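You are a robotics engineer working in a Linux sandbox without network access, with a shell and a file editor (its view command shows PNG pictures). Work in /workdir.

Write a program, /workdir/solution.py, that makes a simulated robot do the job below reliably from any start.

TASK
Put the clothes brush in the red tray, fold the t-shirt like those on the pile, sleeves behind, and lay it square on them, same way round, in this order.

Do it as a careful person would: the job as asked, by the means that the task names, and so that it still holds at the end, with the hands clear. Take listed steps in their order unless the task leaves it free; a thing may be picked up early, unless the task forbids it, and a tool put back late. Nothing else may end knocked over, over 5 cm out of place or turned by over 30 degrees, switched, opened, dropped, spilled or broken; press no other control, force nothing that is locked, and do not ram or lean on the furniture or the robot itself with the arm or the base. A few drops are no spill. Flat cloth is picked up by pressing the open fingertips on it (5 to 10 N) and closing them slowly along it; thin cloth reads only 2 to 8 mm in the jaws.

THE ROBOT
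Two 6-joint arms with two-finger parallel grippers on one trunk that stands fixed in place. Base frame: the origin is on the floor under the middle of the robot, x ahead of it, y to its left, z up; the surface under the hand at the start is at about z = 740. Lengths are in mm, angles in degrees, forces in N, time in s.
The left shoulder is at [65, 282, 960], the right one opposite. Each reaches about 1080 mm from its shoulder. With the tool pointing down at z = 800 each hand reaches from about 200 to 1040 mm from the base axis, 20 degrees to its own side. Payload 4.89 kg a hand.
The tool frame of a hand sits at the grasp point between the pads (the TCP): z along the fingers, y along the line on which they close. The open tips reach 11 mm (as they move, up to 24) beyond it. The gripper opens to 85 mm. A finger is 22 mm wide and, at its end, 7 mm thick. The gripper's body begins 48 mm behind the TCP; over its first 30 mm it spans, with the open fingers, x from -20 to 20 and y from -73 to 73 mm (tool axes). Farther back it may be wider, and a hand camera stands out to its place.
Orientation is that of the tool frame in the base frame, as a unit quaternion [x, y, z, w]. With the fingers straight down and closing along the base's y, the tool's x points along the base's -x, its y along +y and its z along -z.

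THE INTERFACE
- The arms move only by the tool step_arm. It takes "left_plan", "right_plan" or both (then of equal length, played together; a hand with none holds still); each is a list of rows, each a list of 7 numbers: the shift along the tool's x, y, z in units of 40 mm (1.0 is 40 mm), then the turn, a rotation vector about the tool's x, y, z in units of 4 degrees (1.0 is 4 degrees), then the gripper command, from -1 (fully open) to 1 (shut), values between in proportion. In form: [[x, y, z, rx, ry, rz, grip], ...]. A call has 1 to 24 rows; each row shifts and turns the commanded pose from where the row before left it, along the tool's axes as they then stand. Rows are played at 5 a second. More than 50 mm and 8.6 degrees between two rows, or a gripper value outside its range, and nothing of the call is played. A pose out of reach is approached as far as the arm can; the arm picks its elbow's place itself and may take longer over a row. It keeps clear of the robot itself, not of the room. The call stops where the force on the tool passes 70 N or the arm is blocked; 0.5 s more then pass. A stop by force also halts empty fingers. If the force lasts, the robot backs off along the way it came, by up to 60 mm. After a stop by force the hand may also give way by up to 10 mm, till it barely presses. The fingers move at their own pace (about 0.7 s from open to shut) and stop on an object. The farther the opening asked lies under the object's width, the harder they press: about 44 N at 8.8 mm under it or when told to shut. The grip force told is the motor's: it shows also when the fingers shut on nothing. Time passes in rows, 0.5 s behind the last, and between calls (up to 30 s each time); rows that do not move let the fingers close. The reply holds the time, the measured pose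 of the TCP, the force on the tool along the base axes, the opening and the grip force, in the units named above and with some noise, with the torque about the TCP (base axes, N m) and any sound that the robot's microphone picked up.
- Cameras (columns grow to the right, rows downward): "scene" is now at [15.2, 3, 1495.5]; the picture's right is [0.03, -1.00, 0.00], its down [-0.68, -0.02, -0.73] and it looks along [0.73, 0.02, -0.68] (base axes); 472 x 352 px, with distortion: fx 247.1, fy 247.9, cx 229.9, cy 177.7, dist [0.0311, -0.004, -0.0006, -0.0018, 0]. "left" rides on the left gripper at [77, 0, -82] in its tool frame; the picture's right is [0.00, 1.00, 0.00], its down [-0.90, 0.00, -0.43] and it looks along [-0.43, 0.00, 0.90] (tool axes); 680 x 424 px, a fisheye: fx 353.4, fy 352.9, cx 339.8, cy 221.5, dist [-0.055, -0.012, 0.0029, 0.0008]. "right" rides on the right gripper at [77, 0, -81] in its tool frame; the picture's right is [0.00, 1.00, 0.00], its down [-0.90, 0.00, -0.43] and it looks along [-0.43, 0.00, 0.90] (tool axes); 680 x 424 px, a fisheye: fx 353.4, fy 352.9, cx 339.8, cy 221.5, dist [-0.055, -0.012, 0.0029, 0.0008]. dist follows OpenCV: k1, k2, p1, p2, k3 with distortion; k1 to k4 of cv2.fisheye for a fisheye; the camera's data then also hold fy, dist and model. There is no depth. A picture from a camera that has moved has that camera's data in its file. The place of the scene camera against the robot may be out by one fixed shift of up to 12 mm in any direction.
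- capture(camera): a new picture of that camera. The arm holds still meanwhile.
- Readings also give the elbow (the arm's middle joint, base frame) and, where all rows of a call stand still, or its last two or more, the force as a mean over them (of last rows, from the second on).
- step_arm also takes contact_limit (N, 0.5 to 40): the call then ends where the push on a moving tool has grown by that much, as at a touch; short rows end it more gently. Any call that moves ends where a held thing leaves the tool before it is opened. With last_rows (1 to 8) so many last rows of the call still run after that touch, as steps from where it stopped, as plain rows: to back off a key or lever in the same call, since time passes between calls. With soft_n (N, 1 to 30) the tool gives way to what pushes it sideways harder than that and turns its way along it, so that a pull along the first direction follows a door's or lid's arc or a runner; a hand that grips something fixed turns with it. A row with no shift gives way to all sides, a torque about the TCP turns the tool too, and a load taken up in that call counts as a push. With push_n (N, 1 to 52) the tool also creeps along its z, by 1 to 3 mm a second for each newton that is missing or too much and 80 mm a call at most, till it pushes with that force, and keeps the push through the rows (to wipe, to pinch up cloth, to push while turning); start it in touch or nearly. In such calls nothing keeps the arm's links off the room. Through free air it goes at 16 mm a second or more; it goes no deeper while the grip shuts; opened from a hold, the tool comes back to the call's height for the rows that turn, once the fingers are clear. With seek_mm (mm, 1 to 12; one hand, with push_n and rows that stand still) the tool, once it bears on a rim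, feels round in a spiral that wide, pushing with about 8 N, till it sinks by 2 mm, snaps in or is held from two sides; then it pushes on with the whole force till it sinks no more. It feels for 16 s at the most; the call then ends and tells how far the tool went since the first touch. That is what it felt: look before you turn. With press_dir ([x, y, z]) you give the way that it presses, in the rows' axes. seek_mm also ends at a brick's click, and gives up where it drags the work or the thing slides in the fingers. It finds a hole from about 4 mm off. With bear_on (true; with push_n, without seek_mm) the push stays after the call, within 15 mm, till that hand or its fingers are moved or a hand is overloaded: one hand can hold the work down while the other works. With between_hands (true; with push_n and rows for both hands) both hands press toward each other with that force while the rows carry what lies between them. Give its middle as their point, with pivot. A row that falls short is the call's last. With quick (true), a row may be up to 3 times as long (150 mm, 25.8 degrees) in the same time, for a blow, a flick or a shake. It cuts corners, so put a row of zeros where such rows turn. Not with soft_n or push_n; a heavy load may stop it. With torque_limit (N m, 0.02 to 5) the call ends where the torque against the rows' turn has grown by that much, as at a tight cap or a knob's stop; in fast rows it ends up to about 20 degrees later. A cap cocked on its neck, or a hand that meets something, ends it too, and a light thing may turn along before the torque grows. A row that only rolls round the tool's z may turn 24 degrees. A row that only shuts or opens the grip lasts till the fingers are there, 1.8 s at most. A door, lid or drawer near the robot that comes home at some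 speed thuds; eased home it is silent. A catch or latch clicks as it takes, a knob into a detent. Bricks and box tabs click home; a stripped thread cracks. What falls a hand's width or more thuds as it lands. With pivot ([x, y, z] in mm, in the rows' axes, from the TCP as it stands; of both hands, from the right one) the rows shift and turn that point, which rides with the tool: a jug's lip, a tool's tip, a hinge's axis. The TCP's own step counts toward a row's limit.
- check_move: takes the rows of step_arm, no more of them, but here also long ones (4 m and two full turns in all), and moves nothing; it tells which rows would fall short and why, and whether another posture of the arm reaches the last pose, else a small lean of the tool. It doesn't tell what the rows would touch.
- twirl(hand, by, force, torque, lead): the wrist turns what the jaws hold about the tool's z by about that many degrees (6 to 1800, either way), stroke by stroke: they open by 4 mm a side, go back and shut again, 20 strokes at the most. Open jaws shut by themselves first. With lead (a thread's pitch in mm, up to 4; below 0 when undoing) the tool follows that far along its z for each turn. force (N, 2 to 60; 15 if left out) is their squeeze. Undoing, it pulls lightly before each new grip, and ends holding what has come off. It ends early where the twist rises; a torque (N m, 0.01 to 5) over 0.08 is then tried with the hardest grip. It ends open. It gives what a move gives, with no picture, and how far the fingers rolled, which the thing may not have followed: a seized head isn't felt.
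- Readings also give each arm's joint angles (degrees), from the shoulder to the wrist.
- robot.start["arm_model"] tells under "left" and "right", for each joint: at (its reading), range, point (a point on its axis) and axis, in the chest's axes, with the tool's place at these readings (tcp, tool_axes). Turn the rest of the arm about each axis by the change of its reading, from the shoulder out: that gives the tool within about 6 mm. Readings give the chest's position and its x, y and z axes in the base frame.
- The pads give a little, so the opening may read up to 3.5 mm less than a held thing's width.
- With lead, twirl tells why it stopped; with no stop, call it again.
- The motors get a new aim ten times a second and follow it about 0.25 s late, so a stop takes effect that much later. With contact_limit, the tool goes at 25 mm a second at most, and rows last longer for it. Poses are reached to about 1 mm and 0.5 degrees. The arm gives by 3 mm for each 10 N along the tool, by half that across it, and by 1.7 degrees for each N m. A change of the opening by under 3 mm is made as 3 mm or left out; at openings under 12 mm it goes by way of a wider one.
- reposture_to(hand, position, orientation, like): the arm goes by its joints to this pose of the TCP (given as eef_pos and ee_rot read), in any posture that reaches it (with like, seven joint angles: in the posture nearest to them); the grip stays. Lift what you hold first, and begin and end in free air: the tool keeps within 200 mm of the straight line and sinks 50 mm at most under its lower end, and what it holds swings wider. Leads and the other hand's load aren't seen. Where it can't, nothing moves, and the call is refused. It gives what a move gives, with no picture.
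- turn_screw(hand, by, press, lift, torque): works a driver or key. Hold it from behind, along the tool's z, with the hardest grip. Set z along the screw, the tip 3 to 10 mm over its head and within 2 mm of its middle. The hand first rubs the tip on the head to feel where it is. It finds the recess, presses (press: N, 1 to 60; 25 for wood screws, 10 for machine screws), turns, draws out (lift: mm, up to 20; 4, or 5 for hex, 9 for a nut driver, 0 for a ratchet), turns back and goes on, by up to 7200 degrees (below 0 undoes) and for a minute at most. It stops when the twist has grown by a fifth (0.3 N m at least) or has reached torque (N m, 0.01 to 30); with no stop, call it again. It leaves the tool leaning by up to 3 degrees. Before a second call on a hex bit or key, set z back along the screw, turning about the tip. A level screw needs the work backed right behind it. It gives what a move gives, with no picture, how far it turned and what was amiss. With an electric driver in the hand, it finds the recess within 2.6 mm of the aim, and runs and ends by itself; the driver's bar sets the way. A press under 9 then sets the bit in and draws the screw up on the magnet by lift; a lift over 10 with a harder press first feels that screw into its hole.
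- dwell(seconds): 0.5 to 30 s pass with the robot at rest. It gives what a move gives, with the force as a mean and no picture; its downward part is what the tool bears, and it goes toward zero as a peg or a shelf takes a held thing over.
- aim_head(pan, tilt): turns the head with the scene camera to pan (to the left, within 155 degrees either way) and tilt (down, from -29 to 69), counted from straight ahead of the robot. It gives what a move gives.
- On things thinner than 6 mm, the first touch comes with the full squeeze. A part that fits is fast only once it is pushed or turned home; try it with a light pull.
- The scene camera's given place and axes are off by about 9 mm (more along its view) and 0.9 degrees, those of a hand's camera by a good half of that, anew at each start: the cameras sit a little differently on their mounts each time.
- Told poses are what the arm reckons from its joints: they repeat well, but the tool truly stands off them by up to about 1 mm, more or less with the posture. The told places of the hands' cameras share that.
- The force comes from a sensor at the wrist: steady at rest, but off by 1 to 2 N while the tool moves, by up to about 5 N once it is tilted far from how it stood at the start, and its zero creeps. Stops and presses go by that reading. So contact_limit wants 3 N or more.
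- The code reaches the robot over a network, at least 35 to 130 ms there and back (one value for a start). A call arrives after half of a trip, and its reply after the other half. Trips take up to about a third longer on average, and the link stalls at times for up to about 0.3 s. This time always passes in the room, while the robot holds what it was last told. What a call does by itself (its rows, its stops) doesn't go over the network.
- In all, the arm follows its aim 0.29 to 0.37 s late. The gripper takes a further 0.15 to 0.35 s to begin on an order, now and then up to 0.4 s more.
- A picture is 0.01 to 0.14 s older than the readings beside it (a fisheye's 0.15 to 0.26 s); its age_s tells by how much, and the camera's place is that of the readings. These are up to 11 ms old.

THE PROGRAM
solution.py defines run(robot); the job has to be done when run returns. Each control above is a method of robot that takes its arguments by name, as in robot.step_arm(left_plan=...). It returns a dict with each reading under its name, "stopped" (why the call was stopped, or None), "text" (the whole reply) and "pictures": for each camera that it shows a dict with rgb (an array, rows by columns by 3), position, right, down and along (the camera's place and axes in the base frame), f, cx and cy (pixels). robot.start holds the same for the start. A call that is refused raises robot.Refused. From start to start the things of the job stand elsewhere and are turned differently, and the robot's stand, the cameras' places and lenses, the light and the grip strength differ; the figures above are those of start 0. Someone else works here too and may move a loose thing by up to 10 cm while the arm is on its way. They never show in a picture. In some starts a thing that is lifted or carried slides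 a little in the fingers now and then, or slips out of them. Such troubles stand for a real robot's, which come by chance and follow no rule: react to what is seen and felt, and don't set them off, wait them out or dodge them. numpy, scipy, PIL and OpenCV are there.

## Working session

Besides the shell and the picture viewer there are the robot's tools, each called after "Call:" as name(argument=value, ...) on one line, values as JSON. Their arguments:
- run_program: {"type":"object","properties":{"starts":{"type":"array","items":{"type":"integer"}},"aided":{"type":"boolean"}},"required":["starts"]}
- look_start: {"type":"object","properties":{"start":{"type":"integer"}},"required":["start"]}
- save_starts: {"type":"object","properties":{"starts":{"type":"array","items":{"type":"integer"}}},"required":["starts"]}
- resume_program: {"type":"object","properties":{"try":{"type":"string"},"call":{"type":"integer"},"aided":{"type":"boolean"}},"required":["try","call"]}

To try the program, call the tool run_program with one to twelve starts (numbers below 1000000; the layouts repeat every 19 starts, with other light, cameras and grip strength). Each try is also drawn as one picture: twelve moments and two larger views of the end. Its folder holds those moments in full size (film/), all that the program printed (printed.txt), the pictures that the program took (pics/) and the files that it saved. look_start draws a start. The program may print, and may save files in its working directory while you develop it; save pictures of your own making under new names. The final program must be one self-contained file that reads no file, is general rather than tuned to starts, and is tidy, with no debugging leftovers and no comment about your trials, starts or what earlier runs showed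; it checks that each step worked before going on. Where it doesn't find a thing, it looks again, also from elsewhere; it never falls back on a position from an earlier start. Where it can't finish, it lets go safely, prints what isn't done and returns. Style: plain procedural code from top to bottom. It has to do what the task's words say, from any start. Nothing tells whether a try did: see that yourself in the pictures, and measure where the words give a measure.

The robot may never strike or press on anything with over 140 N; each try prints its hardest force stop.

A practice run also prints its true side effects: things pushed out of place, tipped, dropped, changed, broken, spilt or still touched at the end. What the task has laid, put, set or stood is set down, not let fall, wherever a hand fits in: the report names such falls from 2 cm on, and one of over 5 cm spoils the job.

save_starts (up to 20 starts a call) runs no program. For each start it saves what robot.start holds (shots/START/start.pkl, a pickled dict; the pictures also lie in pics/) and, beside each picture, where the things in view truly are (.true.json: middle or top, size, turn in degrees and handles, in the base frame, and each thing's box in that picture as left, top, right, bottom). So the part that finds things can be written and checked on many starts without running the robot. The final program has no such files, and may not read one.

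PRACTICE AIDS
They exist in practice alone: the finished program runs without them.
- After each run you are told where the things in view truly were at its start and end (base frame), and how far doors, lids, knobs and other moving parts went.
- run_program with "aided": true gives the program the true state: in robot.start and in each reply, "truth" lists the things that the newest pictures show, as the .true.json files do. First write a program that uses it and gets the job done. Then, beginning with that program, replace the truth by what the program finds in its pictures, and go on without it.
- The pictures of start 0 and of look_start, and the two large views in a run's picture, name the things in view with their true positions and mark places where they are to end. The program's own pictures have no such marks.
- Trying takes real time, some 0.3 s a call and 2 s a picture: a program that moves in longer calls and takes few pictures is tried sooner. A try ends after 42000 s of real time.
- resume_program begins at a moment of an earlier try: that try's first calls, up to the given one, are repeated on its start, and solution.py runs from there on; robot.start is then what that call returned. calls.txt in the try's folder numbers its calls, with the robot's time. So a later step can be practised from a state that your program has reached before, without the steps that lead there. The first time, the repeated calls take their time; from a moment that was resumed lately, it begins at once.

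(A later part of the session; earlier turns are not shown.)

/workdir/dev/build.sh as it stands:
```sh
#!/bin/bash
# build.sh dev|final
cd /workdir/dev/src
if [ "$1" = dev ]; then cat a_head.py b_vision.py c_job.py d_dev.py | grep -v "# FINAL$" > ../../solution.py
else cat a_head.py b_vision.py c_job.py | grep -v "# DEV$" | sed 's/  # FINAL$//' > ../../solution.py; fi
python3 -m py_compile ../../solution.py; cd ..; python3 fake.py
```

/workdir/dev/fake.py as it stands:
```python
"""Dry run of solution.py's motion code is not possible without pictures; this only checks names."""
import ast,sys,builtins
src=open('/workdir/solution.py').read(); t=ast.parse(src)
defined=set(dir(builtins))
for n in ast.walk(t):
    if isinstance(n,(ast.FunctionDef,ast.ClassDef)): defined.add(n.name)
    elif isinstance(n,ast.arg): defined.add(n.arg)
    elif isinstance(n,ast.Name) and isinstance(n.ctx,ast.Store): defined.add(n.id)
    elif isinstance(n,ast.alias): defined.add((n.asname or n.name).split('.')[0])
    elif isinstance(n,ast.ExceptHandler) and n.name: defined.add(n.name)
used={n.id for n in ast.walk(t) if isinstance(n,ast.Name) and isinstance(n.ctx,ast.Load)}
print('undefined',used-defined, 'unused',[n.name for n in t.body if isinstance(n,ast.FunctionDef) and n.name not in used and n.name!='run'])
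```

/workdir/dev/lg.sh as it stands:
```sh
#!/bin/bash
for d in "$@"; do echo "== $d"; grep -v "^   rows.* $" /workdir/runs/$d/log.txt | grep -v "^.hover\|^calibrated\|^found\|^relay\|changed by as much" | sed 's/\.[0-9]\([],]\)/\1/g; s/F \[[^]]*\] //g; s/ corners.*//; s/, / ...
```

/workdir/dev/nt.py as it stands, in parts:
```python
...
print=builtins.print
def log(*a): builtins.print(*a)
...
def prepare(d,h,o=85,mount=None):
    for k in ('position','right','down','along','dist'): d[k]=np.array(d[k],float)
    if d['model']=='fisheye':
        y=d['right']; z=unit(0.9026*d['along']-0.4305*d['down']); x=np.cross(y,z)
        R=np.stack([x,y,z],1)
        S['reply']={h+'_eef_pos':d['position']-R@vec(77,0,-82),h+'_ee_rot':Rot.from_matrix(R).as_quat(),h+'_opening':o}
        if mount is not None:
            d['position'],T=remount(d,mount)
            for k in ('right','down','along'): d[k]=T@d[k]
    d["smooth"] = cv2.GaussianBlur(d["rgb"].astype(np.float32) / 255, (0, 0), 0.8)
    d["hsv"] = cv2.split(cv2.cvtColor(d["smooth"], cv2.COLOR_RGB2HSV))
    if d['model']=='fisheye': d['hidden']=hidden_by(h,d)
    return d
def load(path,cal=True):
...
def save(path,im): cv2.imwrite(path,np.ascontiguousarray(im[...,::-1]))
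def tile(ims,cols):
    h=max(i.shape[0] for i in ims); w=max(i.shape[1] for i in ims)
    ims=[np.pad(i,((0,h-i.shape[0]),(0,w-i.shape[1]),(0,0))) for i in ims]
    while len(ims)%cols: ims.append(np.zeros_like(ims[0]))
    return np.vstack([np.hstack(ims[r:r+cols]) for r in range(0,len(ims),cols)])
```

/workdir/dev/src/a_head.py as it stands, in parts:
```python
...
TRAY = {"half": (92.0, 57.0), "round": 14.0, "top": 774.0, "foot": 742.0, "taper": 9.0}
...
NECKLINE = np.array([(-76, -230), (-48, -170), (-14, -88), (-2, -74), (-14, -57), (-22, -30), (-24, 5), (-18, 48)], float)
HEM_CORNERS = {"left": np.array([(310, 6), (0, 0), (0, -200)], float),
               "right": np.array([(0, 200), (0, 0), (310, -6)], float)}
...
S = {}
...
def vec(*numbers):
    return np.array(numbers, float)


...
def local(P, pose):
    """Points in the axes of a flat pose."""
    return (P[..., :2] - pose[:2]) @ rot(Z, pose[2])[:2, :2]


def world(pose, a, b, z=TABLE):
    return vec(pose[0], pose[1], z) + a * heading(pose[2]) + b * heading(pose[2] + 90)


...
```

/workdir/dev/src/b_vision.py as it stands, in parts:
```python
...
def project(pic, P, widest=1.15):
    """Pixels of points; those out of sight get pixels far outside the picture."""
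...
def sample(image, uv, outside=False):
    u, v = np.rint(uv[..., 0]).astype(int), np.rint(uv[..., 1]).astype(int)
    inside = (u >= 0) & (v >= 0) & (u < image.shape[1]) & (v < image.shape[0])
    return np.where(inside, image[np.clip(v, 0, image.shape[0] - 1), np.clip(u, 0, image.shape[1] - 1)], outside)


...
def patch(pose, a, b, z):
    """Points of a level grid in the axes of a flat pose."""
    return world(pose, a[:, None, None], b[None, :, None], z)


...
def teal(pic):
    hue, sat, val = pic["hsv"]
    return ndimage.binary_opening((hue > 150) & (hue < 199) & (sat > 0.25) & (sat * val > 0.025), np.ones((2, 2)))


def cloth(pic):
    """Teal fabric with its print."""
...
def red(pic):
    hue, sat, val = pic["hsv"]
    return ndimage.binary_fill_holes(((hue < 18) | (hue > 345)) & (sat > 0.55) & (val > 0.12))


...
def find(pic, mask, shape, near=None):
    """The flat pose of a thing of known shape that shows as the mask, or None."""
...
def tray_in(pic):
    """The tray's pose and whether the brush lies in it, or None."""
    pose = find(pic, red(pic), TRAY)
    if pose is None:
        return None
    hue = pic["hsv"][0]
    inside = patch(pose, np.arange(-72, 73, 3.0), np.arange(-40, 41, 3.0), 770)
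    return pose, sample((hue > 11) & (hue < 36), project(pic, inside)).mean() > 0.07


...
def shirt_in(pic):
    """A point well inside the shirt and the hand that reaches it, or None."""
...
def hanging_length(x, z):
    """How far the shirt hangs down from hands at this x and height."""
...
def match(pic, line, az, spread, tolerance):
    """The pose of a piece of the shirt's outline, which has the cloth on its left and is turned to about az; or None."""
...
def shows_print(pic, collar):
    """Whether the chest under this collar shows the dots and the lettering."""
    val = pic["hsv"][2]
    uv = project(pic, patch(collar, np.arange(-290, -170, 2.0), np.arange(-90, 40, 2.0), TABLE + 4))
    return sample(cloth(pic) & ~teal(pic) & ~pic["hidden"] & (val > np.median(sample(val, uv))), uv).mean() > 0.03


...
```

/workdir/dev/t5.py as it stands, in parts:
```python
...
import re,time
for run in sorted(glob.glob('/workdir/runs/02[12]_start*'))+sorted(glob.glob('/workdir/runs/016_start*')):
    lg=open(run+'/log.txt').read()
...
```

View /workdir/v/a.png

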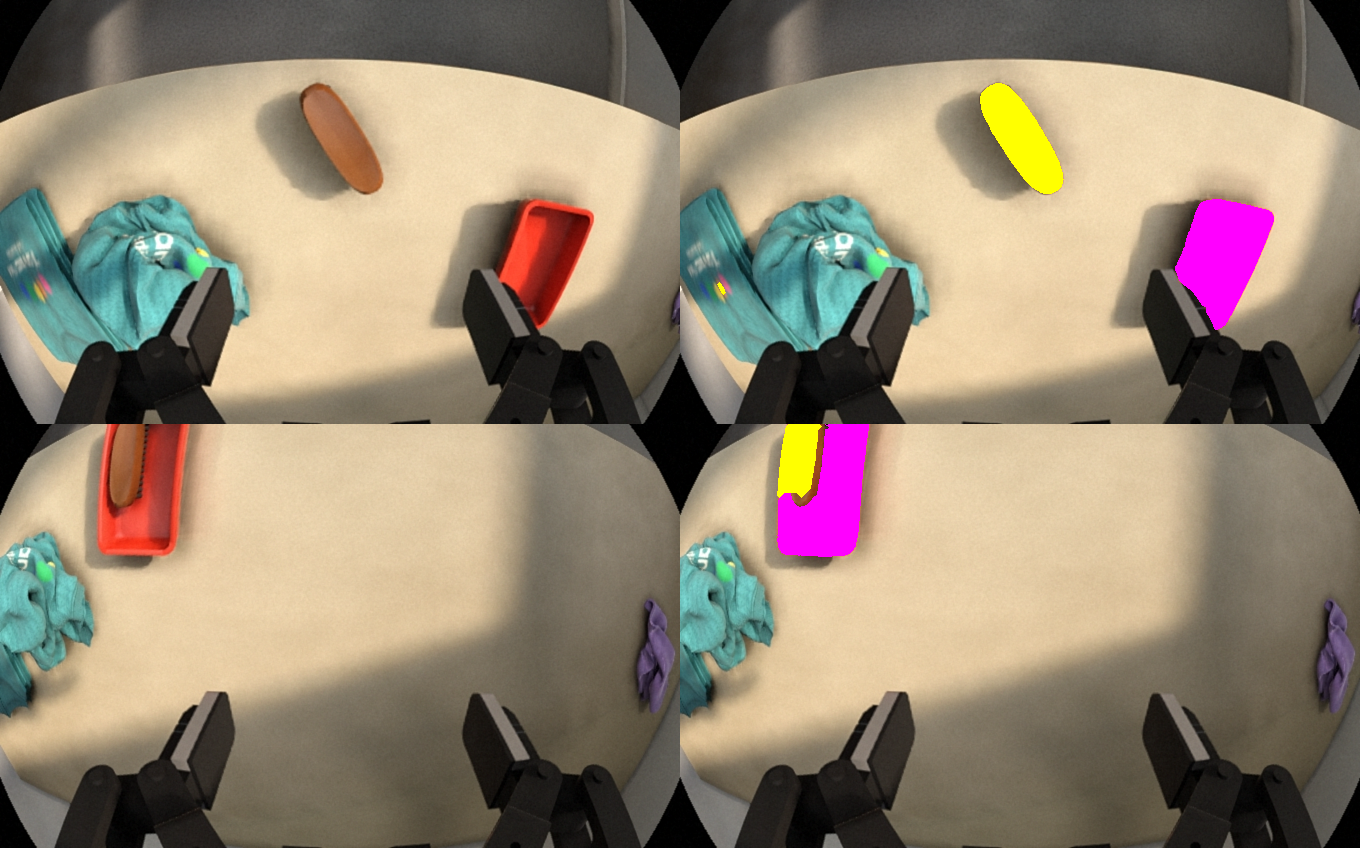

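```bash
cd /workdir/dev; python3 - <<'EOF'
import re
p='src/b_vision.py'; s=open(p).read()
s=s.replace('''    hue = pic["hsv"][0]
    inside = patch(pose, np.arange(-72, 73, 3.0), np.arange(-40, 41, 3.0), 770)
    return pose, sample((hue > 11) & (hue < 36), project(pic, inside)).mean() > 0.07
''','''    hue, sat, val = pic["hsv"]
    wood = (hue > 11) & (hue < 36) & (sat > 0.35) & ~pic["hidden"]
    inside = patch(pose, np.arange(-72, 73, 3.0), np.arange(-40, 41, 3.0), 770)
    return pose, sample(wood, project(pic, inside)).mean() > 0.07
''')
open(p,'w').write(s)
EOF
cat > t7.py <<'EOF'
from nt import *
import re
for run in sorted(glob.glob('/workdir/runs/02[12]_start*'))+sorted(glob.glob('/workdir/runs/016_start*')):
    out=[]
    for p in sorted(glob.glob(run+'/pics/*_left.png'))[1:]:
        n=int(os.path.basename(p)[:3])
        if n>75 and n<145: continue
        pic=load(p); pose=find(pic,red(pic),TRAY)
        if pose is None: continue
        hue,sat,val=pic['hsv']
        wood = (hue > 11) & (hue < 36) & (sat > 0.35) & ~pic["hidden"]
        inside = patch(pose, np.arange(-72, 73, 3.0), np.arange(-40, 41, 3.0), 770)
        out.append(f"{n}:{sample(wood, project(pic, inside)).mean():.2f}")
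    print(run[14:],*out)
EOF
python3 t7.py; python3 - <<'EOF'
import json,glob
for s in range(19):
    seen={}
    for f in glob.glob(f'/workdir/shots/{s}/pics/*.true.json'):
        d=json.load(open(f))
        for t in (d if isinstance(d,list) else d.get('things',d)):
            if isinstance(t,dict): seen[t['name']]=t
    print(s,[(n,t.get('centre'),t.get('size')) for n,t in seen.items() if 'teal' not in n and 'tray' not in n and 'brush' not in n])
EOF
```

```text
021_start2 21:0.00 23:0.00 26:0.00 28:0.00 30:0.00 33:0.00 35:0.00 50:0.00 60:0.31 69:0.35
021_start3 21:0.00 23:0.00 26:0.00 28:0.00 30:0.00 33:0.00 35:0.00 50:0.00 60:0.36 70:0.36
021_start4 21:0.00 23:0.00 26:0.00 28:0.00 30:0.00 33:0.00 35:0.00 50:0.00 60:0.23 70:0.33
021_start5 21:0.00 23:0.00 26:0.00 28:0.00 30:0.00 33:0.00 35:0.00 50:0.00 63:0.39 71:0.33
021_start6 20:0.00 22:0.00 25:0.00 27:0.00 29:0.00 32:0.00 34:0.00 49:0.00 56:0.00 59:0.00 63:0.00 71:0.00 73:0.00
021_start8 21:0.00 23:0.00 25:0.00 28:0.00 30:0.00 32:0.00 35:0.00 50:0.00 60:0.35 69:0.35
022_start2 21:0.00 23:0.00 26:0.00 28:0.00 30:0.00 33:0.00 35:0.00 49:0.00 59:0.31 69:0.35
022_start3 21:0.00 23:0.00 26:0.00 28:0.00 30:0.00 33:0.00 35:0.00 49:0.00 60:0.35 69:0.36 150:0.36 158:0.36
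022_start4 21:0.00 23:0.00 26:0.00 28:0.00 30:0.00 33:0.00 35:0.00 49:0.00 59:0.23 68:0.33 170:0.17
022_start5 21:0.00 23:0.00 26:0.00 28:0.00 30:0.00 33:0.00 35:0.00 50:0.00 60:0.36 70:0.34
022_start6 21:0.00 23:0.00 25:0.00 28:0.00 30:0.00 32:0.00 35:0.00 58:0.00 68:0.27
022_start8 21:0.00 23:0.00 26:0.00 28:0.00 30:0.00 33:0.00 35:0.00 49:0.00 59:0.35 68:0.36
016_start1 21:0.00 23:0.00 26:0.00 28:0.00 30:0.00 33:0.00 35:0.00 51:0.00 61:0.33 70:0.34
016_start10 21:0.00 23:0.00 26:0.00 28:0.00 30:0.00 33:0.00 35:0.00 58:0.00 69:0.33
016_start2 21:0.00 23:0.00 26:0.00 28:0.00 30:0.00 33:0.00 35:0.00 50:0.00 61:0.32 70:0.35
016_start4 21:0.00 23:0.00 26:0.00 28:0.00 30:0.00 33:0.00 35:0.00 50:0.00 54:0.00 68:0.22 168:0.32 175:0.26
016_start6 20:0.00 23:0.00 25:0.00 27:0.00 30:0.00 32:0.00 34:0.00 50:0.00 61:0.27 70:0.35
016_start8 21:0.00 23:0.00 25:0.00 28:0.00 30:0.00 32:0.00 35:0.00 50:0.00 60:0.35 69:0.35 146:0.36 154:0.33
0 [('tee caddy', None, [92.0, 162.0])]
1 [('tee caddy', None, [92.0, 162.0])]
2 [('tee caddy', None, [92.0, 162.0])]
3 [('tee caddy', None, [92.0, 162.0])]
4 [('tee caddy', None, [92.0, 162.0]), ('face cloth', [638.0, -802.0, 743.0], None), ('settled polish bottle', [520.0, -960.0, 765.0], [31.0, 31.0, 49.0])]
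5 [('tee caddy', None, [92.0, 162.0])]
6 [('tee caddy', None, [92.0, 162.0])]
7 [('tee caddy', None, [92.0, 162.0])]
8 [('tee caddy', None, [92.0, 162.0]), ('face cloth', [638.0, -802.0, 743.0], None), ('settled polish bottle', [465.0, -990.0, 765.0], [31.0, 31.0, 49.0])]
9 [('tee caddy', None, [92.0, 162.0])]
10 [('tee caddy', None, [92.0, 162.0])]
11 [('tee caddy', None, [92.0, 162.0])]
12 [('tee caddy', None, [92.0, 162.0]), ('face cloth', [638.0, -803.0, 743.0], None), ('settled polish bottle', [465.0, -990.0, 765.0], [31.0, 31.0, 49.0])]
13 [('tee caddy', None, [92.0, 162.0])]
14 [('tee caddy', None, [92.0, 162.0])]
15 [('tee caddy', None, [92.0, 162.0]), ('face cloth', [638.0, -803.0, 743.0], None), ('settled polish bottle', [465.0, -990.0, 765.0], [31.0, 31.0, 49.0])]
16 [('tee caddy', None, [92.0, 162.0])]
17 [('tee caddy', None, [92.0, 162.0])]
18 [('tee caddy', None, [92.0, 162.0]), ('face cloth', [638.0, -803.0, 743.0], None), ('settled polish bottle', [465.0, -990.0, 765.0], [31.0, 31.0, 49.0])]
```

```bash
cd /workdir/dev; grep -v "^   rows" ../runs/026_start8/log.txt | cut -c1-170 | tail -22; ls ../runs/026_start8/pics | grep png | tr '\n' ' '; grep -n "pile\|STEP" ../runs/022_start3/log.txt | cut -c1-150
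```

```text
  truth half H1 H2 S1 S2 [[952, 443, 742], [929, -40, 742], [804, -92, 747], [869, 409, 745]] neck [960, 172, 742] open 0.49 top 778.0 corners [[929, -40, 742], [952, 443
  dots 5 (776+189j) scale 1.01 error 1.7
  half: chest [131.  -7.] 0.0 skew 1.3 length 355.0 extent [-152. -308.] [203. 284.]
STEP fetch_pile clock 165.4 real 400
  pile [ 859.13278743 -341.00465093   -0.19325295] [([864.0, -340.0, 769.0], 1.0), ([857.0, -334.0, 750.0], -2.0)]
  goal [ 725. -280.]
[dragged] real 411 clock 175.4 | l [560.9, 521.1, 1078.6] F [-0.3, 0.3, -0.7] o 85.1 | r [740.0, -281.4, 781.6] F [8.6, -2.3, 13.1] o 86.1 
  pile [ 733.11878616 -283.29440281    0.57739158] [([737.0, -284.0, 769.0], 1.0), ([731.0, -278.0, 750.0], -1.0)]
STEP take_fold_line clock 178.8 real 415
  pinch {'left': (array([642.,  43., 740.]), -4), 'right': (array([883.,  26., 740.]), -4)}
[pinched in 3.8] real 485 clock 187.3 | l [637.7, 42.4, 769.9] F [0.8, -1.3, 6.9] o 5.8 | r [880.9, 25.8, 769.2] F [1.5, 1.3, 6.3] o 7.0 
STEP fold_sides clock 187.3 real 485
  tightened 230 to 250
[taut] real 547 clock 191.6 | l [590.8, -18.5, 1347.5] F [1.3, 0.3, -1.7] o 5.8 | r [834.7, -72.1, 1342.7] F [0.3, 0.2, -0.7] o 6.7 stopped in row 4 (right hand): the for
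  truth line H1 H2 S1 S2 [[875, -86, 916], [887, -83, 1276], [767, -72, 1152], [790, -29, 835]] neck [906, -69, 1198] open 0.07 top 1344.0 corners [[923, -69, 1129], [929
  truth over H1 H2 S1 S2 [[854, -337, 912], [859, -367, 1277], [734, -376, 1153], [755, -306, 832]] neck [875, -343, 1195] open 0.08 top 1345.0 corners [[565, -413, 1287]
  truth turn H1 H2 S1 S2 [[845, -270, 781], [848, -82, 977], [742, -112, 864], [759, -338, 783]] neck [866, -55, 905] open 0.21 top 1061.0 corners [[552, -226, 782], [845
  truth down H1 H2 S1 S2 [[844, -273, 781], [854, -354, 781], [743, -242, 789], [759, -338, 780]] neck [877, -276, 781] open 0.28 top 820.0 corners [[546, -413, 799], [85
STEP check_stack clock 205.8 real 727
  truth stack H1 H2 S1 S2 [[844, -273, 781], [854, -356, 781], [743, -243, 789], [759, -338, 780]] neck [878, -278, 781] open 0.29 top 819.0 corners [[542, -422, 790], [8
  dots 5 (695-272j) scale 1.03 error 2.3
  stack [ 733.1 -283.3    0.6] chest (array([-38.,  11.]), np.float64(-0.0))
097_scene.png 102_left.png 103_right.png 109_scene.png 114_left.png 117_right.png 123_right.png 130_scene.png 132_scene.png 134_scene.png 136_scene.png 139_right.png 141_right.png 144_left.png 1:STEP survey clock 0.0 real 0
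45:STEP take_sleeves clock 80.0 real 90
72:STEP lay_flat clock 123.2 real 1251
81:STEP take_cross_fold clock 138.7 real 1528
89:STEP fold_across clock 150.6 real 1648
97:STEP measure_half clock 163.2 real 1756
102:STEP fetch_pile clock 163.2 real 1757
105:  pile [ 895.34982712 -388.23849681  -12.69987769] [([899.0, -389.0, 769.0], -12.0), ([894.0, -382.0, 750.0], -15.0)]
111:  pile [ 730.92823768 -227.15680834  -13.06256398] [([736.0, -228.0, 769.0], -13.0), ([732.0, -222.0, 750.0], -15.0)]
112:STEP take_fold_line clock 176.5 real 1770
117:STEP fold_sides clock 188.2 real 1872
130:STEP check_stack clock 208.9 real 2065
138:STEP return_pile clock 216.8 real 2074
142:  pile [ 890.02931577 -374.95695724  -11.47390408] [([887.0, -380.0, 769.0], -12.0), ([883.0, -377.0, 750.0], -14.0)]
143:STEP return_tray clock 229.3 real 2148
```

```bash
cd /workdir/dev; cat > t8.py <<'EOF'
from nt import *
import nt
S['truth']=None
def tryit(f):
    try: return f()
    except Trouble as t: print('TROUBLE',t)
for a,pile in (('026_start8:139',(733.1,-283.3,0.6)),('022_start3:136',(730.9,-227.2,-13.06))):
    S['pile']=vec(*pile); pic=load(a); nt.view=lambda *x:pic
    tryit(check_stack)
for a,pile in (('026_start8:114',(859,-341,0)),('022_start3:110',(895,-388,-12.7))):
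    S['pile']=vec(*pile); pic=load(a); nt.look=lambda *x:pic
    r=tryit(measure_half); print(r and r[1])
S['pile']=vec(895,-388,-12.7)
print(match(load('022_start3:100'),HEM_CORNERS['left'],0,24,3.0),match(load('022_start3:101'),HEM_CORNERS['right'],0,24,3.0))
pic=load('022_start3:89'); c=match(pic,NECKLINE,-135,21,2.4); print(c,shows_print(pic,c))
print(shirt_in(load('022_start3:71')))
pic=load('022_start3:77'); nt.look=lambda *x:pic; print(hanging_length(740,1570))
EOF
python3 t8.py
```

```text
  dots 5 (692-273j) scale 1.01 error 1.7
  stack: left 146.0 148.0 right 142.0 146.0 near 190.0 196.0 far 152.0 shift [-11.  11.] turn -0.4
The shirt lies folded on the pile: 11 mm off centre, -0 degrees askew, edges up to 13 mm out.
  dots 5 (723-240j) scale 1.0 error 1.2
  stack: left 150.0 154.0 right 142.0 144.0 near 192.0 204.0 far 188.0 shift [ 25. -15.] turn 0.2
TROUBLE the shirt isn't neat on the pile (25 mm off centre, 0 degrees askew, edges up to 21 mm out)
  dots 5 (776+189j) scale 1.01 error 1.7
  half: chest [133. -27.] -0.4 skew 0.6 length 355.0 extent [-153. -307.] [202. 285.]
{'left': array([640.56717162,  52.77916998, 740.        ]), 'right': array([881.99534324,  34.17552663, 740.        ])}
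  dots 5 (811+212j) scale 1.03 error 1.5
  half: chest [166.  -1.] -10.4 skew 0.2 length 383.0 extent [-176. -280.] [205. 303.]
TROUBLE the cross fold is off (383 mm long, 0 degrees askew, hem -3 mm out)
None
  match [674.89 341.54   3.26  -0.05] rms 1.6
  match [ 705.83 -132.65    4.48   -0.03] rms 2.2
[674.89184343 341.5361247    3.261138    -0.0539543 ] [ 705.83225639 -132.64864881    4.47986949   -0.03273655]
  match [ 810.34  -23.96 -141.89   -0.  ] rms 1.8
[ 810.34449203  -23.96341484 -141.88979844   -0.00024704] False
(array([892., -28., 744.]), 'right')
648.911239911691
```

```bash
cd /workdir/dev; ./build.sh dev
```

```text
undefined set() unused []
```

Call:
run_program(starts=[2,3,5,6,8,4], aided=true)

```text
start 2: the program ran to its end; ended at 258 s after 136 calls; force stops 0; side effects: none; picture: runs/027_start2/film.png
truly, at the start (base frame, mm): clothes brush middle [912.0, -307.0, 795.0], turned -80.0 degrees; tee caddy top [822.0, 452.0, 744.0], turned -73.0 degrees; teal t-shirt middle [893.0, -12.0, 784.0], its own corners (two of the hem, then the upper outer ends) [[885.0, 82.0, 743.0], [911.0, -23.0, 742.0], [767.0, 68.0, 752.0], [952.0, 57.0, 741.0]], the middle of its top edge [861.0, -121.0, 744.0], 12% lying open; folded teal t-shirt middle [922.0, -326.0, 769.0], turned -94.0 degrees; folded teal t-shirt middle [916.0, -320.0, 750.0], turned -97.0 degrees; red tray middle [822.0, 452.0, 757.0], turned -73.0 degrees
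truly, at the end (base frame, mm): clothes brush middle [822.0, 457.0, 760.0], turned -72.0 degrees; tee caddy top [823.0, 451.0, 744.0], turned -72.0 degrees; teal t-shirt middle [881.0, -317.0, 793.0], its own corners (two of the hem, then the upper outer ends) [[1018.0, -297.0, 781.0], [1008.0, -387.0, 783.0], [914.0, -270.0, 793.0], [934.0, -362.0, 780.0]], the middle of its top edge [1053.0, -329.0, 781.0], 27% lying open; red tray middle [823.0, 451.0, 757.0], turned -72.0 degrees
The shirt lies folded on the pile: 10 mm off centre, -1 degrees askew, edges up to 5 mm out.
Done.

start 3: the program ran to its end; ended at 264 s after 136 calls; force stops 1, the hardest at 70 N; side effects: tee pile was pushed out of place; picture: runs/027_start3/film.png
truly, at the start (base frame, mm): clothes brush middle [892.0, -370.0, 795.0], turned -89.0 degrees; tee caddy top [839.0, 438.0, 744.0], turned -101.0 degrees; teal t-shirt middle [893.0, -12.0, 784.0], its own corners (two of the hem, then the upper outer ends) [[885.0, 82.0, 743.0], [911.0, -23.0, 742.0], [767.0, 68.0, 752.0], [952.0, 57.0, 741.0]], the middle of its top edge [861.0, -121.0, 744.0], 12% lying open; folded teal t-shirt middle [899.0, -389.0, 769.0], turned -102.0 degrees; folded teal t-shirt middle [894.0, -382.0, 750.0], turned -105.0 degrees
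truly, at the end (base frame, mm): clothes brush middle [840.0, 445.0, 760.0], turned -100.0 degrees; tee caddy top [836.0, 438.0, 744.0], turned -101.0 degrees; teal t-shirt middle [773.0, -343.0, 791.0], its own corners (two of the hem, then the upper outer ends) [[923.0, -343.0, 781.0], [897.0, -435.0, 781.0], [820.0, -306.0, 789.0], [811.0, -398.0, 780.0]], the middle of its top edge [944.0, -389.0, 781.0], 29% lying open; folded teal t-shirt middle [784.0, -351.0, 769.0], turned -102.0 degrees; folded teal t-shirt middle [779.0, -350.0, 750.0], turned -105.0 degrees; red tray middle [836.0, 438.0, 757.0], turned -101.0 degrees
The shirt lies folded on the pile: 7 mm off centre, 1 degrees askew, edges up to 4 mm out.
Not done: the pile isn't back in its place (stopped in row 18 (right hand): the force on the tool passed its limit at 70 N (the readings are from after the stop); the commanded pose is now the measured one).

start 5: the program ran to its end; ended at 431 s after 205 calls; force stops 0; side effects: tee pile was pushed out of place; tee caddy was pushed out of place; picture: runs/027_start5/film.png
truly, at the start (base frame, mm): clothes brush middle [922.0, -325.0, 795.0], turned -57.0 degrees; tee caddy top [836.0, 445.0, 744.0], turned -97.0 degrees; teal t-shirt middle [847.0, -29.0, 784.0], its own corners (two of the hem, then the upper outer ends) [[855.0, -122.0, 743.0], [829.0, -18.0, 742.0], [972.0, -109.0, 752.0], [788.0, -97.0, 741.0]], the middle of its top edge [879.0, 81.0, 744.0], 12% lying open
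truly, at the end (base frame, mm): clothes brush middle [738.0, 887.0, 760.0], turned -79.0 degrees; tee caddy top [741.0, 881.0, 744.0], turned -80.0 degrees; teal t-shirt middle [711.0, -283.0, 794.0], its own corners (two of the hem, then the upper outer ends) [[809.0, -278.0, 781.0], [858.0, -291.0, 781.0], [748.0, -232.0, 788.0], [773.0, -293.0, 780.0]], the middle of its top edge [898.0, -225.0, 781.0], 30% lying open; folded teal t-shirt middle [738.0, -279.0, 769.0], turned -73.0 degrees; folded teal t-shirt middle [731.0, -275.0, 750.0], turned -75.0 degrees
The shirt isn't done yet: the side seams lie too far away.
The shirt isn't done yet: a hand fell short.
Giving up: dev limit.
Not done: the shirt isn't neatly folded on the pile; the hands aren't clear (a hand fell short); the pile isn't back in its place (a hand fell short); the tray isn't back in its place (a hand fell short); the hands aren't clear (a hand fell short).

start 6: the program ran to its end; ended at 245 s after 136 calls; force stops 0; side effects: none; picture: runs/027_start6/film.png
truly, at the start (base frame, mm): clothes brush middle [927.0, -321.0, 795.0], turned -88.0 degrees; tee caddy top [797.0, 445.0, 744.0], turned -85.0 degrees; teal t-shirt middle [893.0, -12.0, 784.0], its own corners (two of the hem, then the upper outer ends) [[885.0, 82.0, 743.0], [911.0, -22.0, 742.0], [767.0, 69.0, 752.0], [952.0, 57.0, 741.0]], the middle of its top edge [861.0, -121.0, 744.0], 12% lying open; red tray middle [797.0, 445.0, 757.0], turned -85.0 degrees; folded teal t-shirt middle [934.0, -341.0, 769.0], turned -102.0 degrees; folded teal t-shirt middle [929.0, -334.0, 750.0], turned -105.0 degrees
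truly, at the end (base frame, mm): clothes brush middle [805.0, 455.0, 760.0], turned -86.0 degrees; tee caddy top [799.0, 443.0, 744.0], turned -85.0 degrees; teal t-shirt middle [912.0, -330.0, 792.0], its own corners (two of the hem, then the upper outer ends) [[1015.0, -385.0, 784.0], [1038.0, -450.0, 789.0], [982.0, -311.0, 793.0], [947.0, -359.0, 780.0]], the middle of its top edge [1096.0, -346.0, 783.0], 30% lying open; red tray middle [799.0, 443.0, 757.0], turned -85.0 degrees
The shirt lies folded on the pile: 11 mm off centre, 2 degrees askew, edges up to 6 mm out.
Done.

start 8: the program ran to its end; ended at 248 s after 135 calls; force stops 0; side effects: none; picture: runs/027_start8/film.png
truly, at the start (base frame, mm): clothes brush middle [851.0, -322.0, 795.0], turned -75.0 degrees; tee caddy top [790.0, 441.0, 744.0], turned -114.0 degrees; teal t-shirt middle [893.0, -12.0, 784.0], its own corners (two of the hem, then the upper outer ends) [[885.0, 82.0, 743.0], [911.0, -22.0, 742.0], [767.0, 69.0, 752.0], [952.0, 57.0, 741.0]], the middle of its top edge [861.0, -121.0, 744.0], 12% lying open; face cloth middle [638.0, -802.0, 743.0], its own corners [[740.0, -680.0, 744.0], [524.0, -698.0, 743.0], [540.0, -917.0, 743.0], [757.0, -900.0, 743.0]], 100% lying open; brush cap middle [520.0, -960.0, 779.0], turned -180.0 degrees; brush cap middle [465.0, -990.0, 779.0], turned -180.0 degrees; settled polish bottle middle [520.0, -960.0, 765.0], turned 180.0 degrees; settled polish bottle middle [465.0, -990.0, 765.0], turned 180.0 degrees
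truly, at the end (base frame, mm): clothes brush middle [794.0, 455.0, 760.0], turned -113.0 degrees; tee caddy top [789.0, 439.0, 744.0], turned -114.0 degrees; teal t-shirt middle [826.0, -325.0, 790.0], its own corners (two of the hem, then the upper outer ends) [[969.0, -288.0, 781.0], [968.0, -371.0, 781.0], [857.0, -275.0, 789.0], [882.0, -367.0, 780.0]], the middle of its top edge [1000.0, -324.0, 781.0], 28% lying open; red tray middle [789.0, 439.0, 757.0], turned -114.0 degrees
The shirt lies folded on the pile: 7 mm off centre, -1 degrees askew, edges up to 8 mm out.
Done.

start 4: the program ran to its end; ended at 291 s after 149 calls; force stops 0; side effects: none; picture: runs/027_start4/film.png
truly, at the start (base frame, mm): clothes brush middle [821.0, -383.0, 795.0], turned -78.0 degrees; tee caddy top [802.0, 452.0, 744.0], turned -86.0 degrees; teal t-shirt middle [847.0, -28.0, 784.0], its own corners (two of the hem, then the upper outer ends) [[855.0, -122.0, 743.0], [829.0, -18.0, 742.0], [973.0, -109.0, 752.0], [788.0, -97.0, 741.0]], the middle of its top edge [879.0, 81.0, 744.0], 12% lying open; red tray middle [802.0, 452.0, 757.0], turned -86.0 degrees; face cloth middle [638.0, -802.0, 743.0], its own corners [[740.0, -680.0, 744.0], [524.0, -698.0, 743.0], [540.0, -917.0, 743.0], [757.0, -900.0, 743.0]], 100% lying open; brush cap middle [520.0, -960.0, 779.0], turned -180.0 degrees; brush cap middle [465.0, -990.0, 779.0], turned -180.0 degrees; settled polish bottle middle [520.0, -960.0, 765.0], turned 180.0 degrees
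truly, at the end (base frame, mm): clothes brush middle [804.0, 455.0, 760.0], turned -85.0 degrees; tee caddy top [803.0, 449.0, 744.0], turned -85.0 degrees; teal t-shirt middle [804.0, -395.0, 791.0], its own corners (two of the hem, then the upper outer ends) [[933.0, -414.0, 780.0], [943.0, -472.0, 782.0], [846.0, -355.0, 789.0], [857.0, -436.0, 780.0]], the middle of its top edge [986.0, -395.0, 782.0], 29% lying open; folded teal t-shirt middle [821.0, -395.0, 769.0], turned -91.0 degrees; red tray middle [803.0, 449.0, 757.0], turned -85.0 degrees; folded teal t-shirt middle [815.0, -394.0, 750.0], turned -93.0 degrees
The shirt lies folded on the pile: 12 mm off centre, -2 degrees askew, edges up to 2 mm out.
Done.
```

```bash
cd /workdir/dev; ./lg.sh 027_start5 | grep -v "truth tip\|truth hang\|pinched" | tail -70; echo; grep -A30 "STEP clear_hands" ../runs/027_start3/log.txt | cut -c1-200 | head -24
```

```text
  brush [ 922. -325.   30.] 779.0 [([922,-325,795],33.0)]
  brush [694. 202.  30.] 740.0 [([693,202,756],31.0)]
  tray [836.6 444.7  -6] True [([836,445,757],-7.0)]
  tray [741.4 880.8  10] True [([741,881,757],10.0)]
STEP take_sleeves clock 85.5 real 83
  pinch {'right': (array([781.,-30.,740.]),-6)}
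  pinch {'left': (array([720., 14.,740.]),-79)}
  truth diagonal 371 478  [[696,124,1002],[676,403,1357],[619,58,979],[741,1,1018]] neck [644,-46,1065] open 0.15 top 1375.0
  pinch {'right': (array([739., 62.,740.]),7)}
  pinch {'left': (array([805., 68.,740.]),-89)}
  truth diagonal 733 538  [[666,599,1361],[640,275,1051],[660,-181,1354],[654,319,884]] neck [675,-20,1038] open 0.14 top 1384.0
  truth laid  [[989,607,748],[847,274,748],[995,-175,847],[680,316,742]] neck [839,-24,742] open 0.48 top 876.0
  match [ 823.22  -38.86 -133.95    0.  ] rms 0.7
  pinch {'left': (array([702.,325.,740.]),-33)}
STEP lay_flat clock 167.8 real 1119
  truth sleeves  [[670,344,809],[675,-128,852],[651,-245,1316],[649,504,1310]] neck [639,124,1203] open 0.11 top 1346.0
STEP cross fold clock 183.4 real 1343
  match [653.8  350.     3.    -0.03] rms 0.9
  match [ 689.88 -132.15    5.32   -0.01] rms 1.0
  truth flat  [[651,351,742],[689,-133,742],[1076,-207,781],[1086,478,741]] neck [1031,124,746] open 0.66 top 795.0
>> The shirt isn't done yet: the side seams lie too far away.
[TROUBLE] clock 185.7 | l [710,327,1040] o 84.9 | r [709,-70,1040] o 85.1 
  truth trouble  [[651,351,742],[689,-133,742],[1076,-207,781],[1086,478,741]] neck [1031,124,746] open 0.66 top 795.0
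  pinch {'right': (array([805., 68.,744.]),33)}
  pile [ 934.4 -338.8   17] [([938,-338,769],19.0),([930,-334,750],16.0)]
STEP take_sleeves clock 214.0 real 1541
  pinch {'right': (array([775., 89.,740.]),-8)}
  pinch {'left': (array([738.,105.,740.]),-106)}
  truth diagonal 630 415  [[662,-108,1285],[694,93,1007],[662,537,1355],[660,-55,1005]] neck [657,308,1067] open 0.13 top 1400.0
  truth laid  [[981,-120,786],[716,100,741],[982,531,759],[686,-55,741]] neck [763,313,742] open 0.45 top 890.0
  match [1052.86 -147.39  -96.72   -0.04] rms 3.1
  pinch {'right': (array([712., 24.,740.]),1)}
  pinch {'left': (array([743., 80.,740.]),-94)}
  truth diagonal 644 497  [[713,274,963],[687,549,1249],[643,320,924],[697,-146,1307]] neck [662,-15,1088] open 0.16 top 1375.0
  truth laid  [[754,272,745],[1009,543,743],[681,313,741],[1027,-143,800]] neck [844,-20,742] open 0.51 top 866.0
  match [ 828.61  -36.62 -134.69   -0.  ] rms 1.0
  pinch {'right': (array([702.,309.,740.]),-40)}
  pinch {'left': (array([763., 59.,740.]),-97)}
  truth diagonal 743 505  [[651,595,1367],[636,291,1043],[666,-185,1357],[667,342,898]] neck [681,-9,1030] open 0.14 top 1371.0
  truth laid  [[1009,608,742],[812,289,760],[996,-179,848],[673,342,743]] neck [807,-8,742] open 0.47 top 862.0
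  match [ 792.78  -24.61 -137.74   -0.01] rms 1.5
  pinch {'left': (array([697.,349.,740.]),-41)}
STEP lay_flat clock 324.1 real 2975
  truth sleeves  [[648,360,805],[662,-114,828],[654,-241,1317],[649,504,1311]] neck [645,128,1187] open 0.1 top 1332.0
STEP cross fold clock 337.4 real 3142
  match [649.   378.72  -1.02  -0.03] rms 0.9
  match [ 652.71 -106.93    1.71   -0.01] rms 1.0
  truth flat  [[647,380,742],[654,-106,751],[1026,-205,780],[1089,474,742]] neck [1011,127,746] open 0.67 top 803.0
  pinch {'left': (array([988.,346.,740.]),-60),'right': (array([992.,-85.,740.]),60)}
  truth across  [[973,445,852],[952,14,843],[993,-49,934],[1019,425,952]] neck [1025,200,849] open 0.1 top 1179.0
  truth half  [[944,455,742],[907,-19,742],[795,-32,741],[863,428,745]] neck [968,195,742] open 0.49 top 769.0
  dots 5 (779+207j) scale 1.02 error 0.7
  half: chest [135.  -9.] -0.2 skew 0.1 length 364.0 extent [-159. -290.] [201. 284.]
STEP fetch_pile clock 362.3 real 3389
  pile [ 934.2 -339.4   17] [([938,-339,769],19.0),([930,-335,750],16.0)]
  pile [ 733.6 -279.    16] [([738,-279,769],17.0),([731,-275,750],15.0)]
  pinch {'left': (array([635., 71.,740.]),-4),'right': (array([886., 53.,740.]),-4)}
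  pinch {'left': (array([635., 71.,740.]),-4)}
STEP fold_sides clock 398.9 real 3663
  truth line  [[794,-123,938],[866,-78,1247],[775,-70,1149],[776,-13,841]] neck [914,-72,1190] open 0.09 top 1348.0
>> The shirt isn't done yet: a hand fell short.
[TROUBLE] clock 419.9 | l [619,-449,900] o 85.1 | r [882,-393,904] o 40.0 
  truth trouble  [[809,-278,781],[858,-291,781],[748,-232,788],[773,-293,780]] neck [898,-225,781] open 0.3 top 837.0
>> Giving up: dev limit.
STEP clear_hands clock 419.9 real 3932
STEP return_pile clock 423.4 real 3934
STEP return_tray clock 425.0 real 3935
STEP clear_hands clock 426.1 real 3935
  truth end  [[809,-278,781],[858,-291,781],[748,-232,788],[773,-293,780]] neck [898,-225,781] open 0.3 top 837.0
>> Not done: the shirt isn't neatly folded on the pile; the hands aren't clear (a hand fell short); the pile isn't back in its place (a hand fell shor

STEP clear_hands clock 223.8 real 1713
   rows 3 quick False clock 227.8 miss 0 
   rows 5 quick True clock 230.2 miss 0 
STEP return_pile clock 230.2 real 1718
   rows 23 quick True clock 235.5 miss 2 
   rows 24 quick True clock 239.6 miss 92 stopped in row 18 (right hand): the force on the tool passed its limit at 70 N (the readings are from after the stop); the commanded pose is now the measured 
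STEP return_tray clock 239.6 real 1767
   rows 3 quick True clock 241.1 miss 0 
   rows 5 quick True clock 243.0 miss 1 
  tray [741.8 882.   10.2] True [([739.0, 881.0, 757.0], 10.0)]
   rows 5 quick True clock 245.7 miss 1 
   rows 1 quick False clock 247.2 miss 1 
   rows 1 quick False clock 248.8 miss 2 
   rows 10 quick False clock 251.6 miss 7 
   rows 3 quick True clock 253.9 miss 3 
   rows 3 quick True clock 255.9 miss 1 
  tray [837.7 438.7 -10.4] True [([836.0, 438.0, 757.0], -11.0)]
STEP check_brush clock 255.9 real 1789
   rows 2 quick True clock 257.3 miss 1 
  tray [838.4 438.4 -10.4] True [([836.0, 438.0, 757.0], -11.0)]
STEP clear_hands clock 257.3 real 1791
   rows 5 quick True clock 261.4 miss 1 
   rows 3 quick False clock 264.1 miss 1 
  truth end H1 H2 S1 S2 [[923, -343, 781], [897, -435, 781], [820, -306, 789], [811, -398, 780]] neck [944, -389, 781] open 0.29 top 831.0 corners [[891, -527, 787], [953, -236, 792], [661, -190, 813]
```

View /workdir/runs/027_start2/film.png

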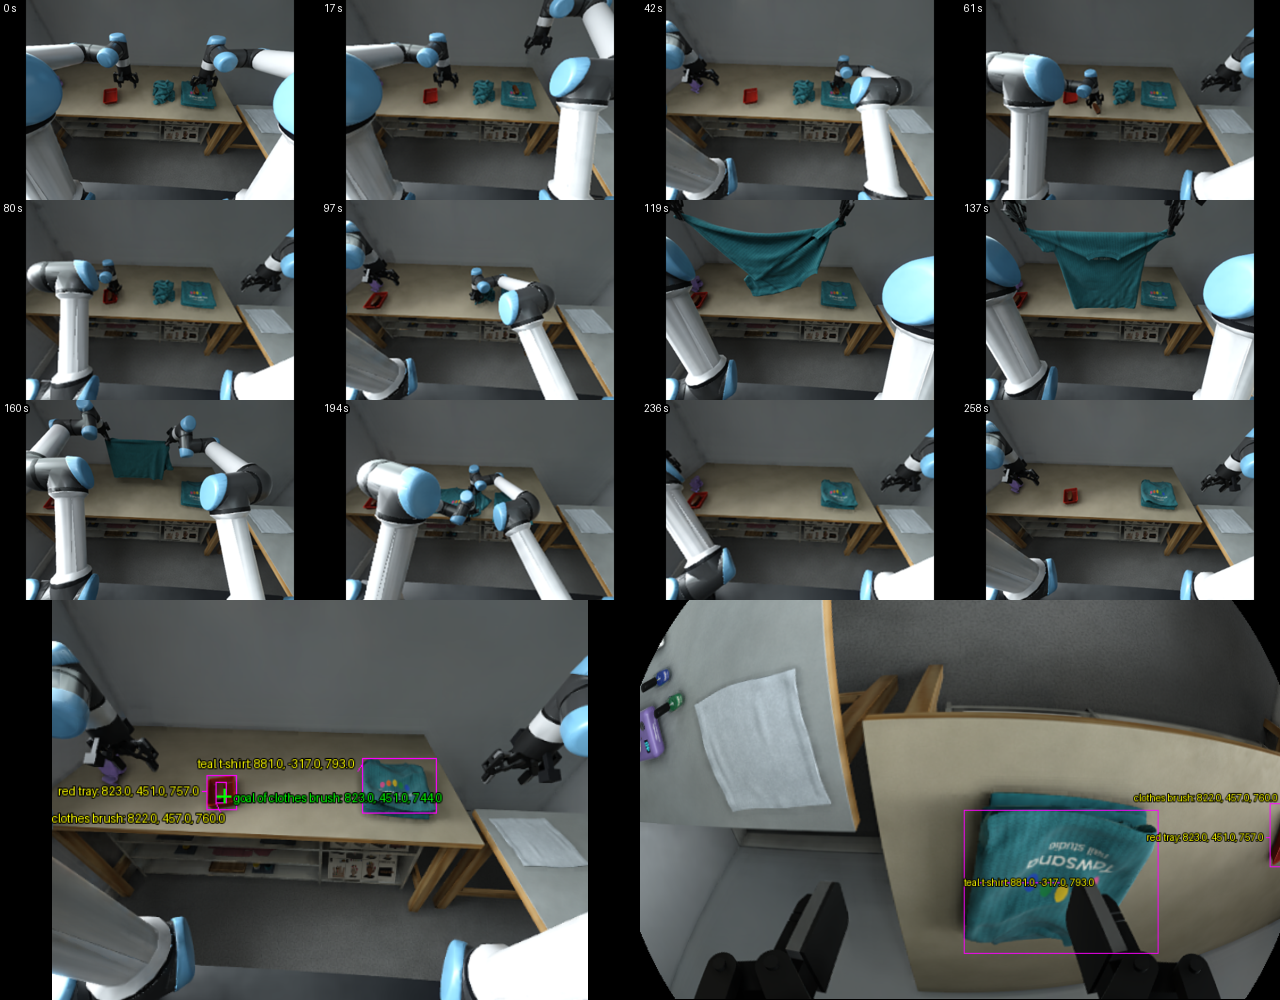

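```bash
cd /workdir/dev; for s in 2 3 4 6 8; do echo "== $s"; grep "half:\|stack:\|truth stack\|truth end\|  pile\|truth flat" ../runs/027_start$s/log.txt | sed 's/H1 H2 S1 S2.*neck/neck/; s/\.0//g; s/, /,/g' | cut -c1-170; ls ../runs/027_start$s/pics | grep png | tail -7 | tr '\n' ' '; echo; done
```

```text
== 2
  pile [ 916.6 -325.8   -4.8] [([922,-326,769],-4),([916,-320,750],-7)]
  truth flat neck [1021,91,746] open 0.75 top 777 corners [[639,-118,747],[1160,-230,750],[1132,440,742],[639,369,744]]
  half: chest [128.  -7.] -0.1 skew 1.2 length 350 extent [-151. -304.] [208. 291.]
  pile [ 917.5 -326.4   -4.9] [([922,-326,769],-4),([916,-320,750],-7)]
  pile [ 731.3 -246.7   -5. ] [([736,-248,769],-4),([731,-242,750],-7)]
  truth stack neck [878,-258,781] open 0.27 top 834 corners [[848,-402,788],[867,-127,790],[559,-118,815],[543,-365,802]]
  stack: left 138 142 right 140 144 near 186 188 far 154 shift [-10.   4.] turn -1.1
  pile [ 913.9 -320.1   -4.2] [([911,-322,769],-3),([906,-318,750],-6)]
  truth end neck [1053,-329,781] open 0.27 top 833 corners [[1026,-473,788],[1040,-199,790],[730,-196,827],[719,-442,803]]
131_scene.png 138_right.png 147_right.png 151_left.png 159_left.png 161_left.png 165_scene.png 
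== 3
  pile [ 895.4 -388.4  -12.6] [([899,-389,769],-12),([894,-382,750],-15)]
  truth flat neck [1020,106,746] open 0.76 top 779 corners [[629,-109,742],[1112,-170,750],[1120,474,750],[632,377,746]]
  half: chest [127.  -7.] 1 skew -1 length 352 extent [-146. -284.] [207. 280.]
  pile [ 895.6 -388.3  -12.6] [([899,-390,769],-12),([895,-382,750],-15)]
  pile [ 736.  -222.1  -14.3] [([737,-225,769],-13),([733,-218,750],-16)]
  truth stack neck [894,-265,781] open 0.29 top 831 corners [[842,-401,788],[907,-111,793],[617,-61,813],[535,-310,795]]
  stack: left 144 146 right 140 142 near 182 184 far 166 shift [ 7. -1.] turn 0.7
  truth end neck [944,-389,781] open 0.29 top 831 corners [[891,-527,787],[953,-236,792],[661,-190,813],[584,-440,795]]
124_right.png 135_scene.png 142_right.png 151_left.png 159_left.png 161_left.png 166_scene.png 
== 4
  pile [ 826.9 -401.7   -3. ] [([832,-401,769],-2),([826,-395,750],-5)]
  truth flat neck [1015,113,746] open 0.7 top 786 corners [[666,-120,749],[1101,-235,743],[1121,444,742],[660,369,742]]
  half: chest [133. -10.] 0.8 skew 0.6 length 362 extent [-156. -277.] [203. 287.]
  pile [ 827.  -400.5   -3. ] [([831,-401,769],-2),([826,-395,750],-5)]
  pile [ 728.9 -231.3   -2.4] [([735,-233,769],-2),([730,-227,750],-4)]
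  truth stack neck [900,-236,782] open 0.29 top 818 corners [[866,-383,788],[899,-105,798],[571,-96,801],[553,-362,795]]
  stack: left 136 140 right 138 144 near 180 182 far 178 shift [12.  7.] turn -1.5
  pile [ 826.2 -395.2   -2.6] [([821,-395,769],-1),([815,-394,750],-3)]
  truth end neck [986,-395,782] open 0.29 top 818 corners [[954,-544,787],[982,-264,798],[655,-260,801],[640,-527,794]]
148_scene.png 155_right.png 163_right.png 166_left.png 174_left.png 176_left.png 180_scene.png 
== 6
  pile [ 926.5 -342.5  -12.9] [([934,-341,769],-12),([929,-334,750],-15)]
  truth flat neck [1030,120,746] open 0.72 top 788 corners [[661,-125,750],[1103,-137,759],[1117,487,742],[635,360,747]]
  half: chest [123.  -4.] -0.3 skew -0.7 length 360 extent [-155. -260.] [211. 295.]
  pile [ 929.3 -343.2  -12.6] [([932,-343,769],-12),([929,-334,750],-15)]
  pile [ 733.  -203.3  -12.6] [([738,-205,769],-12),([735,-196,750],-15)]
  truth stack neck [912,-214,783] open 0.29 top 816 corners [[867,-362,782],[917,-115,807],[593,-41,792],[542,-298,789]]
  stack: left 144 148 right 136 138 near 182 184 far 180 shift [11.  8.] turn 1.7
  pile [ 930.4 -335.3  -11.6] [([922,-341,769],-11),([919,-336,750],-14)]
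  truth end neck [1096,-346,783] open 0.3 top 816 corners [[1054,-495,782],[1100,-247,807],[774,-180,792],[728,-438,788]]
131_scene.png 138_right.png 147_right.png 151_left.png 158_left.png 161_left.png 165_scene.png 
== 8
  pile [ 858.6 -339.8    0.4] [([862,-339,769],1),([856,-334,750],-1)]
  truth flat neck [1017,86,746] open 0.74 top 773 corners [[635,-124,743],[1109,-211,760],[1130,436,742],[637,365,746]]
  half: chest [123.  -9.] 0.8 skew 0.7 length 346 extent [-142. -302.] [205. 282.]
  pile [ 858.5 -338.1   -0.4] [([865,-338,769],0),([857,-334,750],-2)]
  pile [ 731.2 -255.8    0.6] [([740,-256,769],0),([732,-253,750],-1)]
  truth stack neck [882,-253,781] open 0.29 top 821 corners [[566,-404,801],[866,-399,785],[857,-111,804],[549,-124,804]]
  stack: left 148 150 right 138 146 near 184 186 far 154 shift [-7.  3.] turn -0.9
  pile [ 862.9 -324.8    2.4] [([857,-331,769],2),([849,-329,750],0)]
  truth end neck [1000,-324,781] open 0.28 top 821 corners [[686,-481,801],[986,-471,785],[972,-182,804],[664,-202,804]]
131_scene.png 138_right.png 147_right.png 150_left.png 158_left.png 160_left.png 164_scene.png 
```

```bash
cd /workdir/dev; cat > stack.py <<'EOF'
import sys
from nt import *
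# stack.py run:pic[:z] ...   plan view in the pile's axes (true where logged, else as found)
ims=[]
for a in sys.argv[1:]:
    r,n,*z=a.split(':'); z=float(z[0]) if z else 798
    pic=load(f'{r}:{n}')
    lg=open(f'/workdir/runs/{r}/log.txt').read()
    piles=[eval(l[l.index('[('):]) for l in lg.split('\n') if l.startswith('  pile') and '[(' in l]
    P=min(piles[::-1],key=lambda p:np.linalg.norm(np.array(p[0][0][:2])-pic['position'][:2]-(130,0)))
    top=max(P,key=lambda t:t[0][2]); pose=vec(*top[0][:2],top[1])
    mm=0.9
    A,B=np.meshgrid(np.arange(230,-230,-mm),np.arange(200,-200,-mm),indexing='ij')
    uv=project(pic,world(pose,A[...,None],B[...,None],z)).astype(np.float32)
    im=cv2.remap(pic['rgb'],uv[...,0],uv[...,1],cv2.INTER_CUBIC)
    px=lambda a,b:(int((200-b)/mm),int((230-a)/mm))
    cv2.rectangle(im,px(186,143),px(-186,-143),(255,255,0),1)
    cv2.rectangle(im,px(211,168),px(-211,-168),(255,0,0),1)
    cv2.rectangle(im,px(161,118),px(-161,-118),(255,0,0),1)
    cv2.line(im,px(230,0),px(150,0),(255,255,0),1)
    cv2.putText(im,f'{r} {n} z={z:.0f} cam {local(pic["position"],pose).round()}',(3,12),0,0.45,(255,255,255),1)
    ims.append(im)
save('/workdir/v/a.png',tile(ims,min(3,len(ims))))
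EOF
python3 stack.py 027_start2:138 027_start3:142 027_start4:155 027_start6:138 027_start8:138 027_start2:124:779; ls ../runs/027_start2/pics | grep png | tail -10 | tr '\n' ' '
```

```text
115_left.png 118_right.png 124_right.png 131_scene.png 138_right.png 147_right.png 151_left.png 159_left.png 161_left.png 165_scene.png 
```

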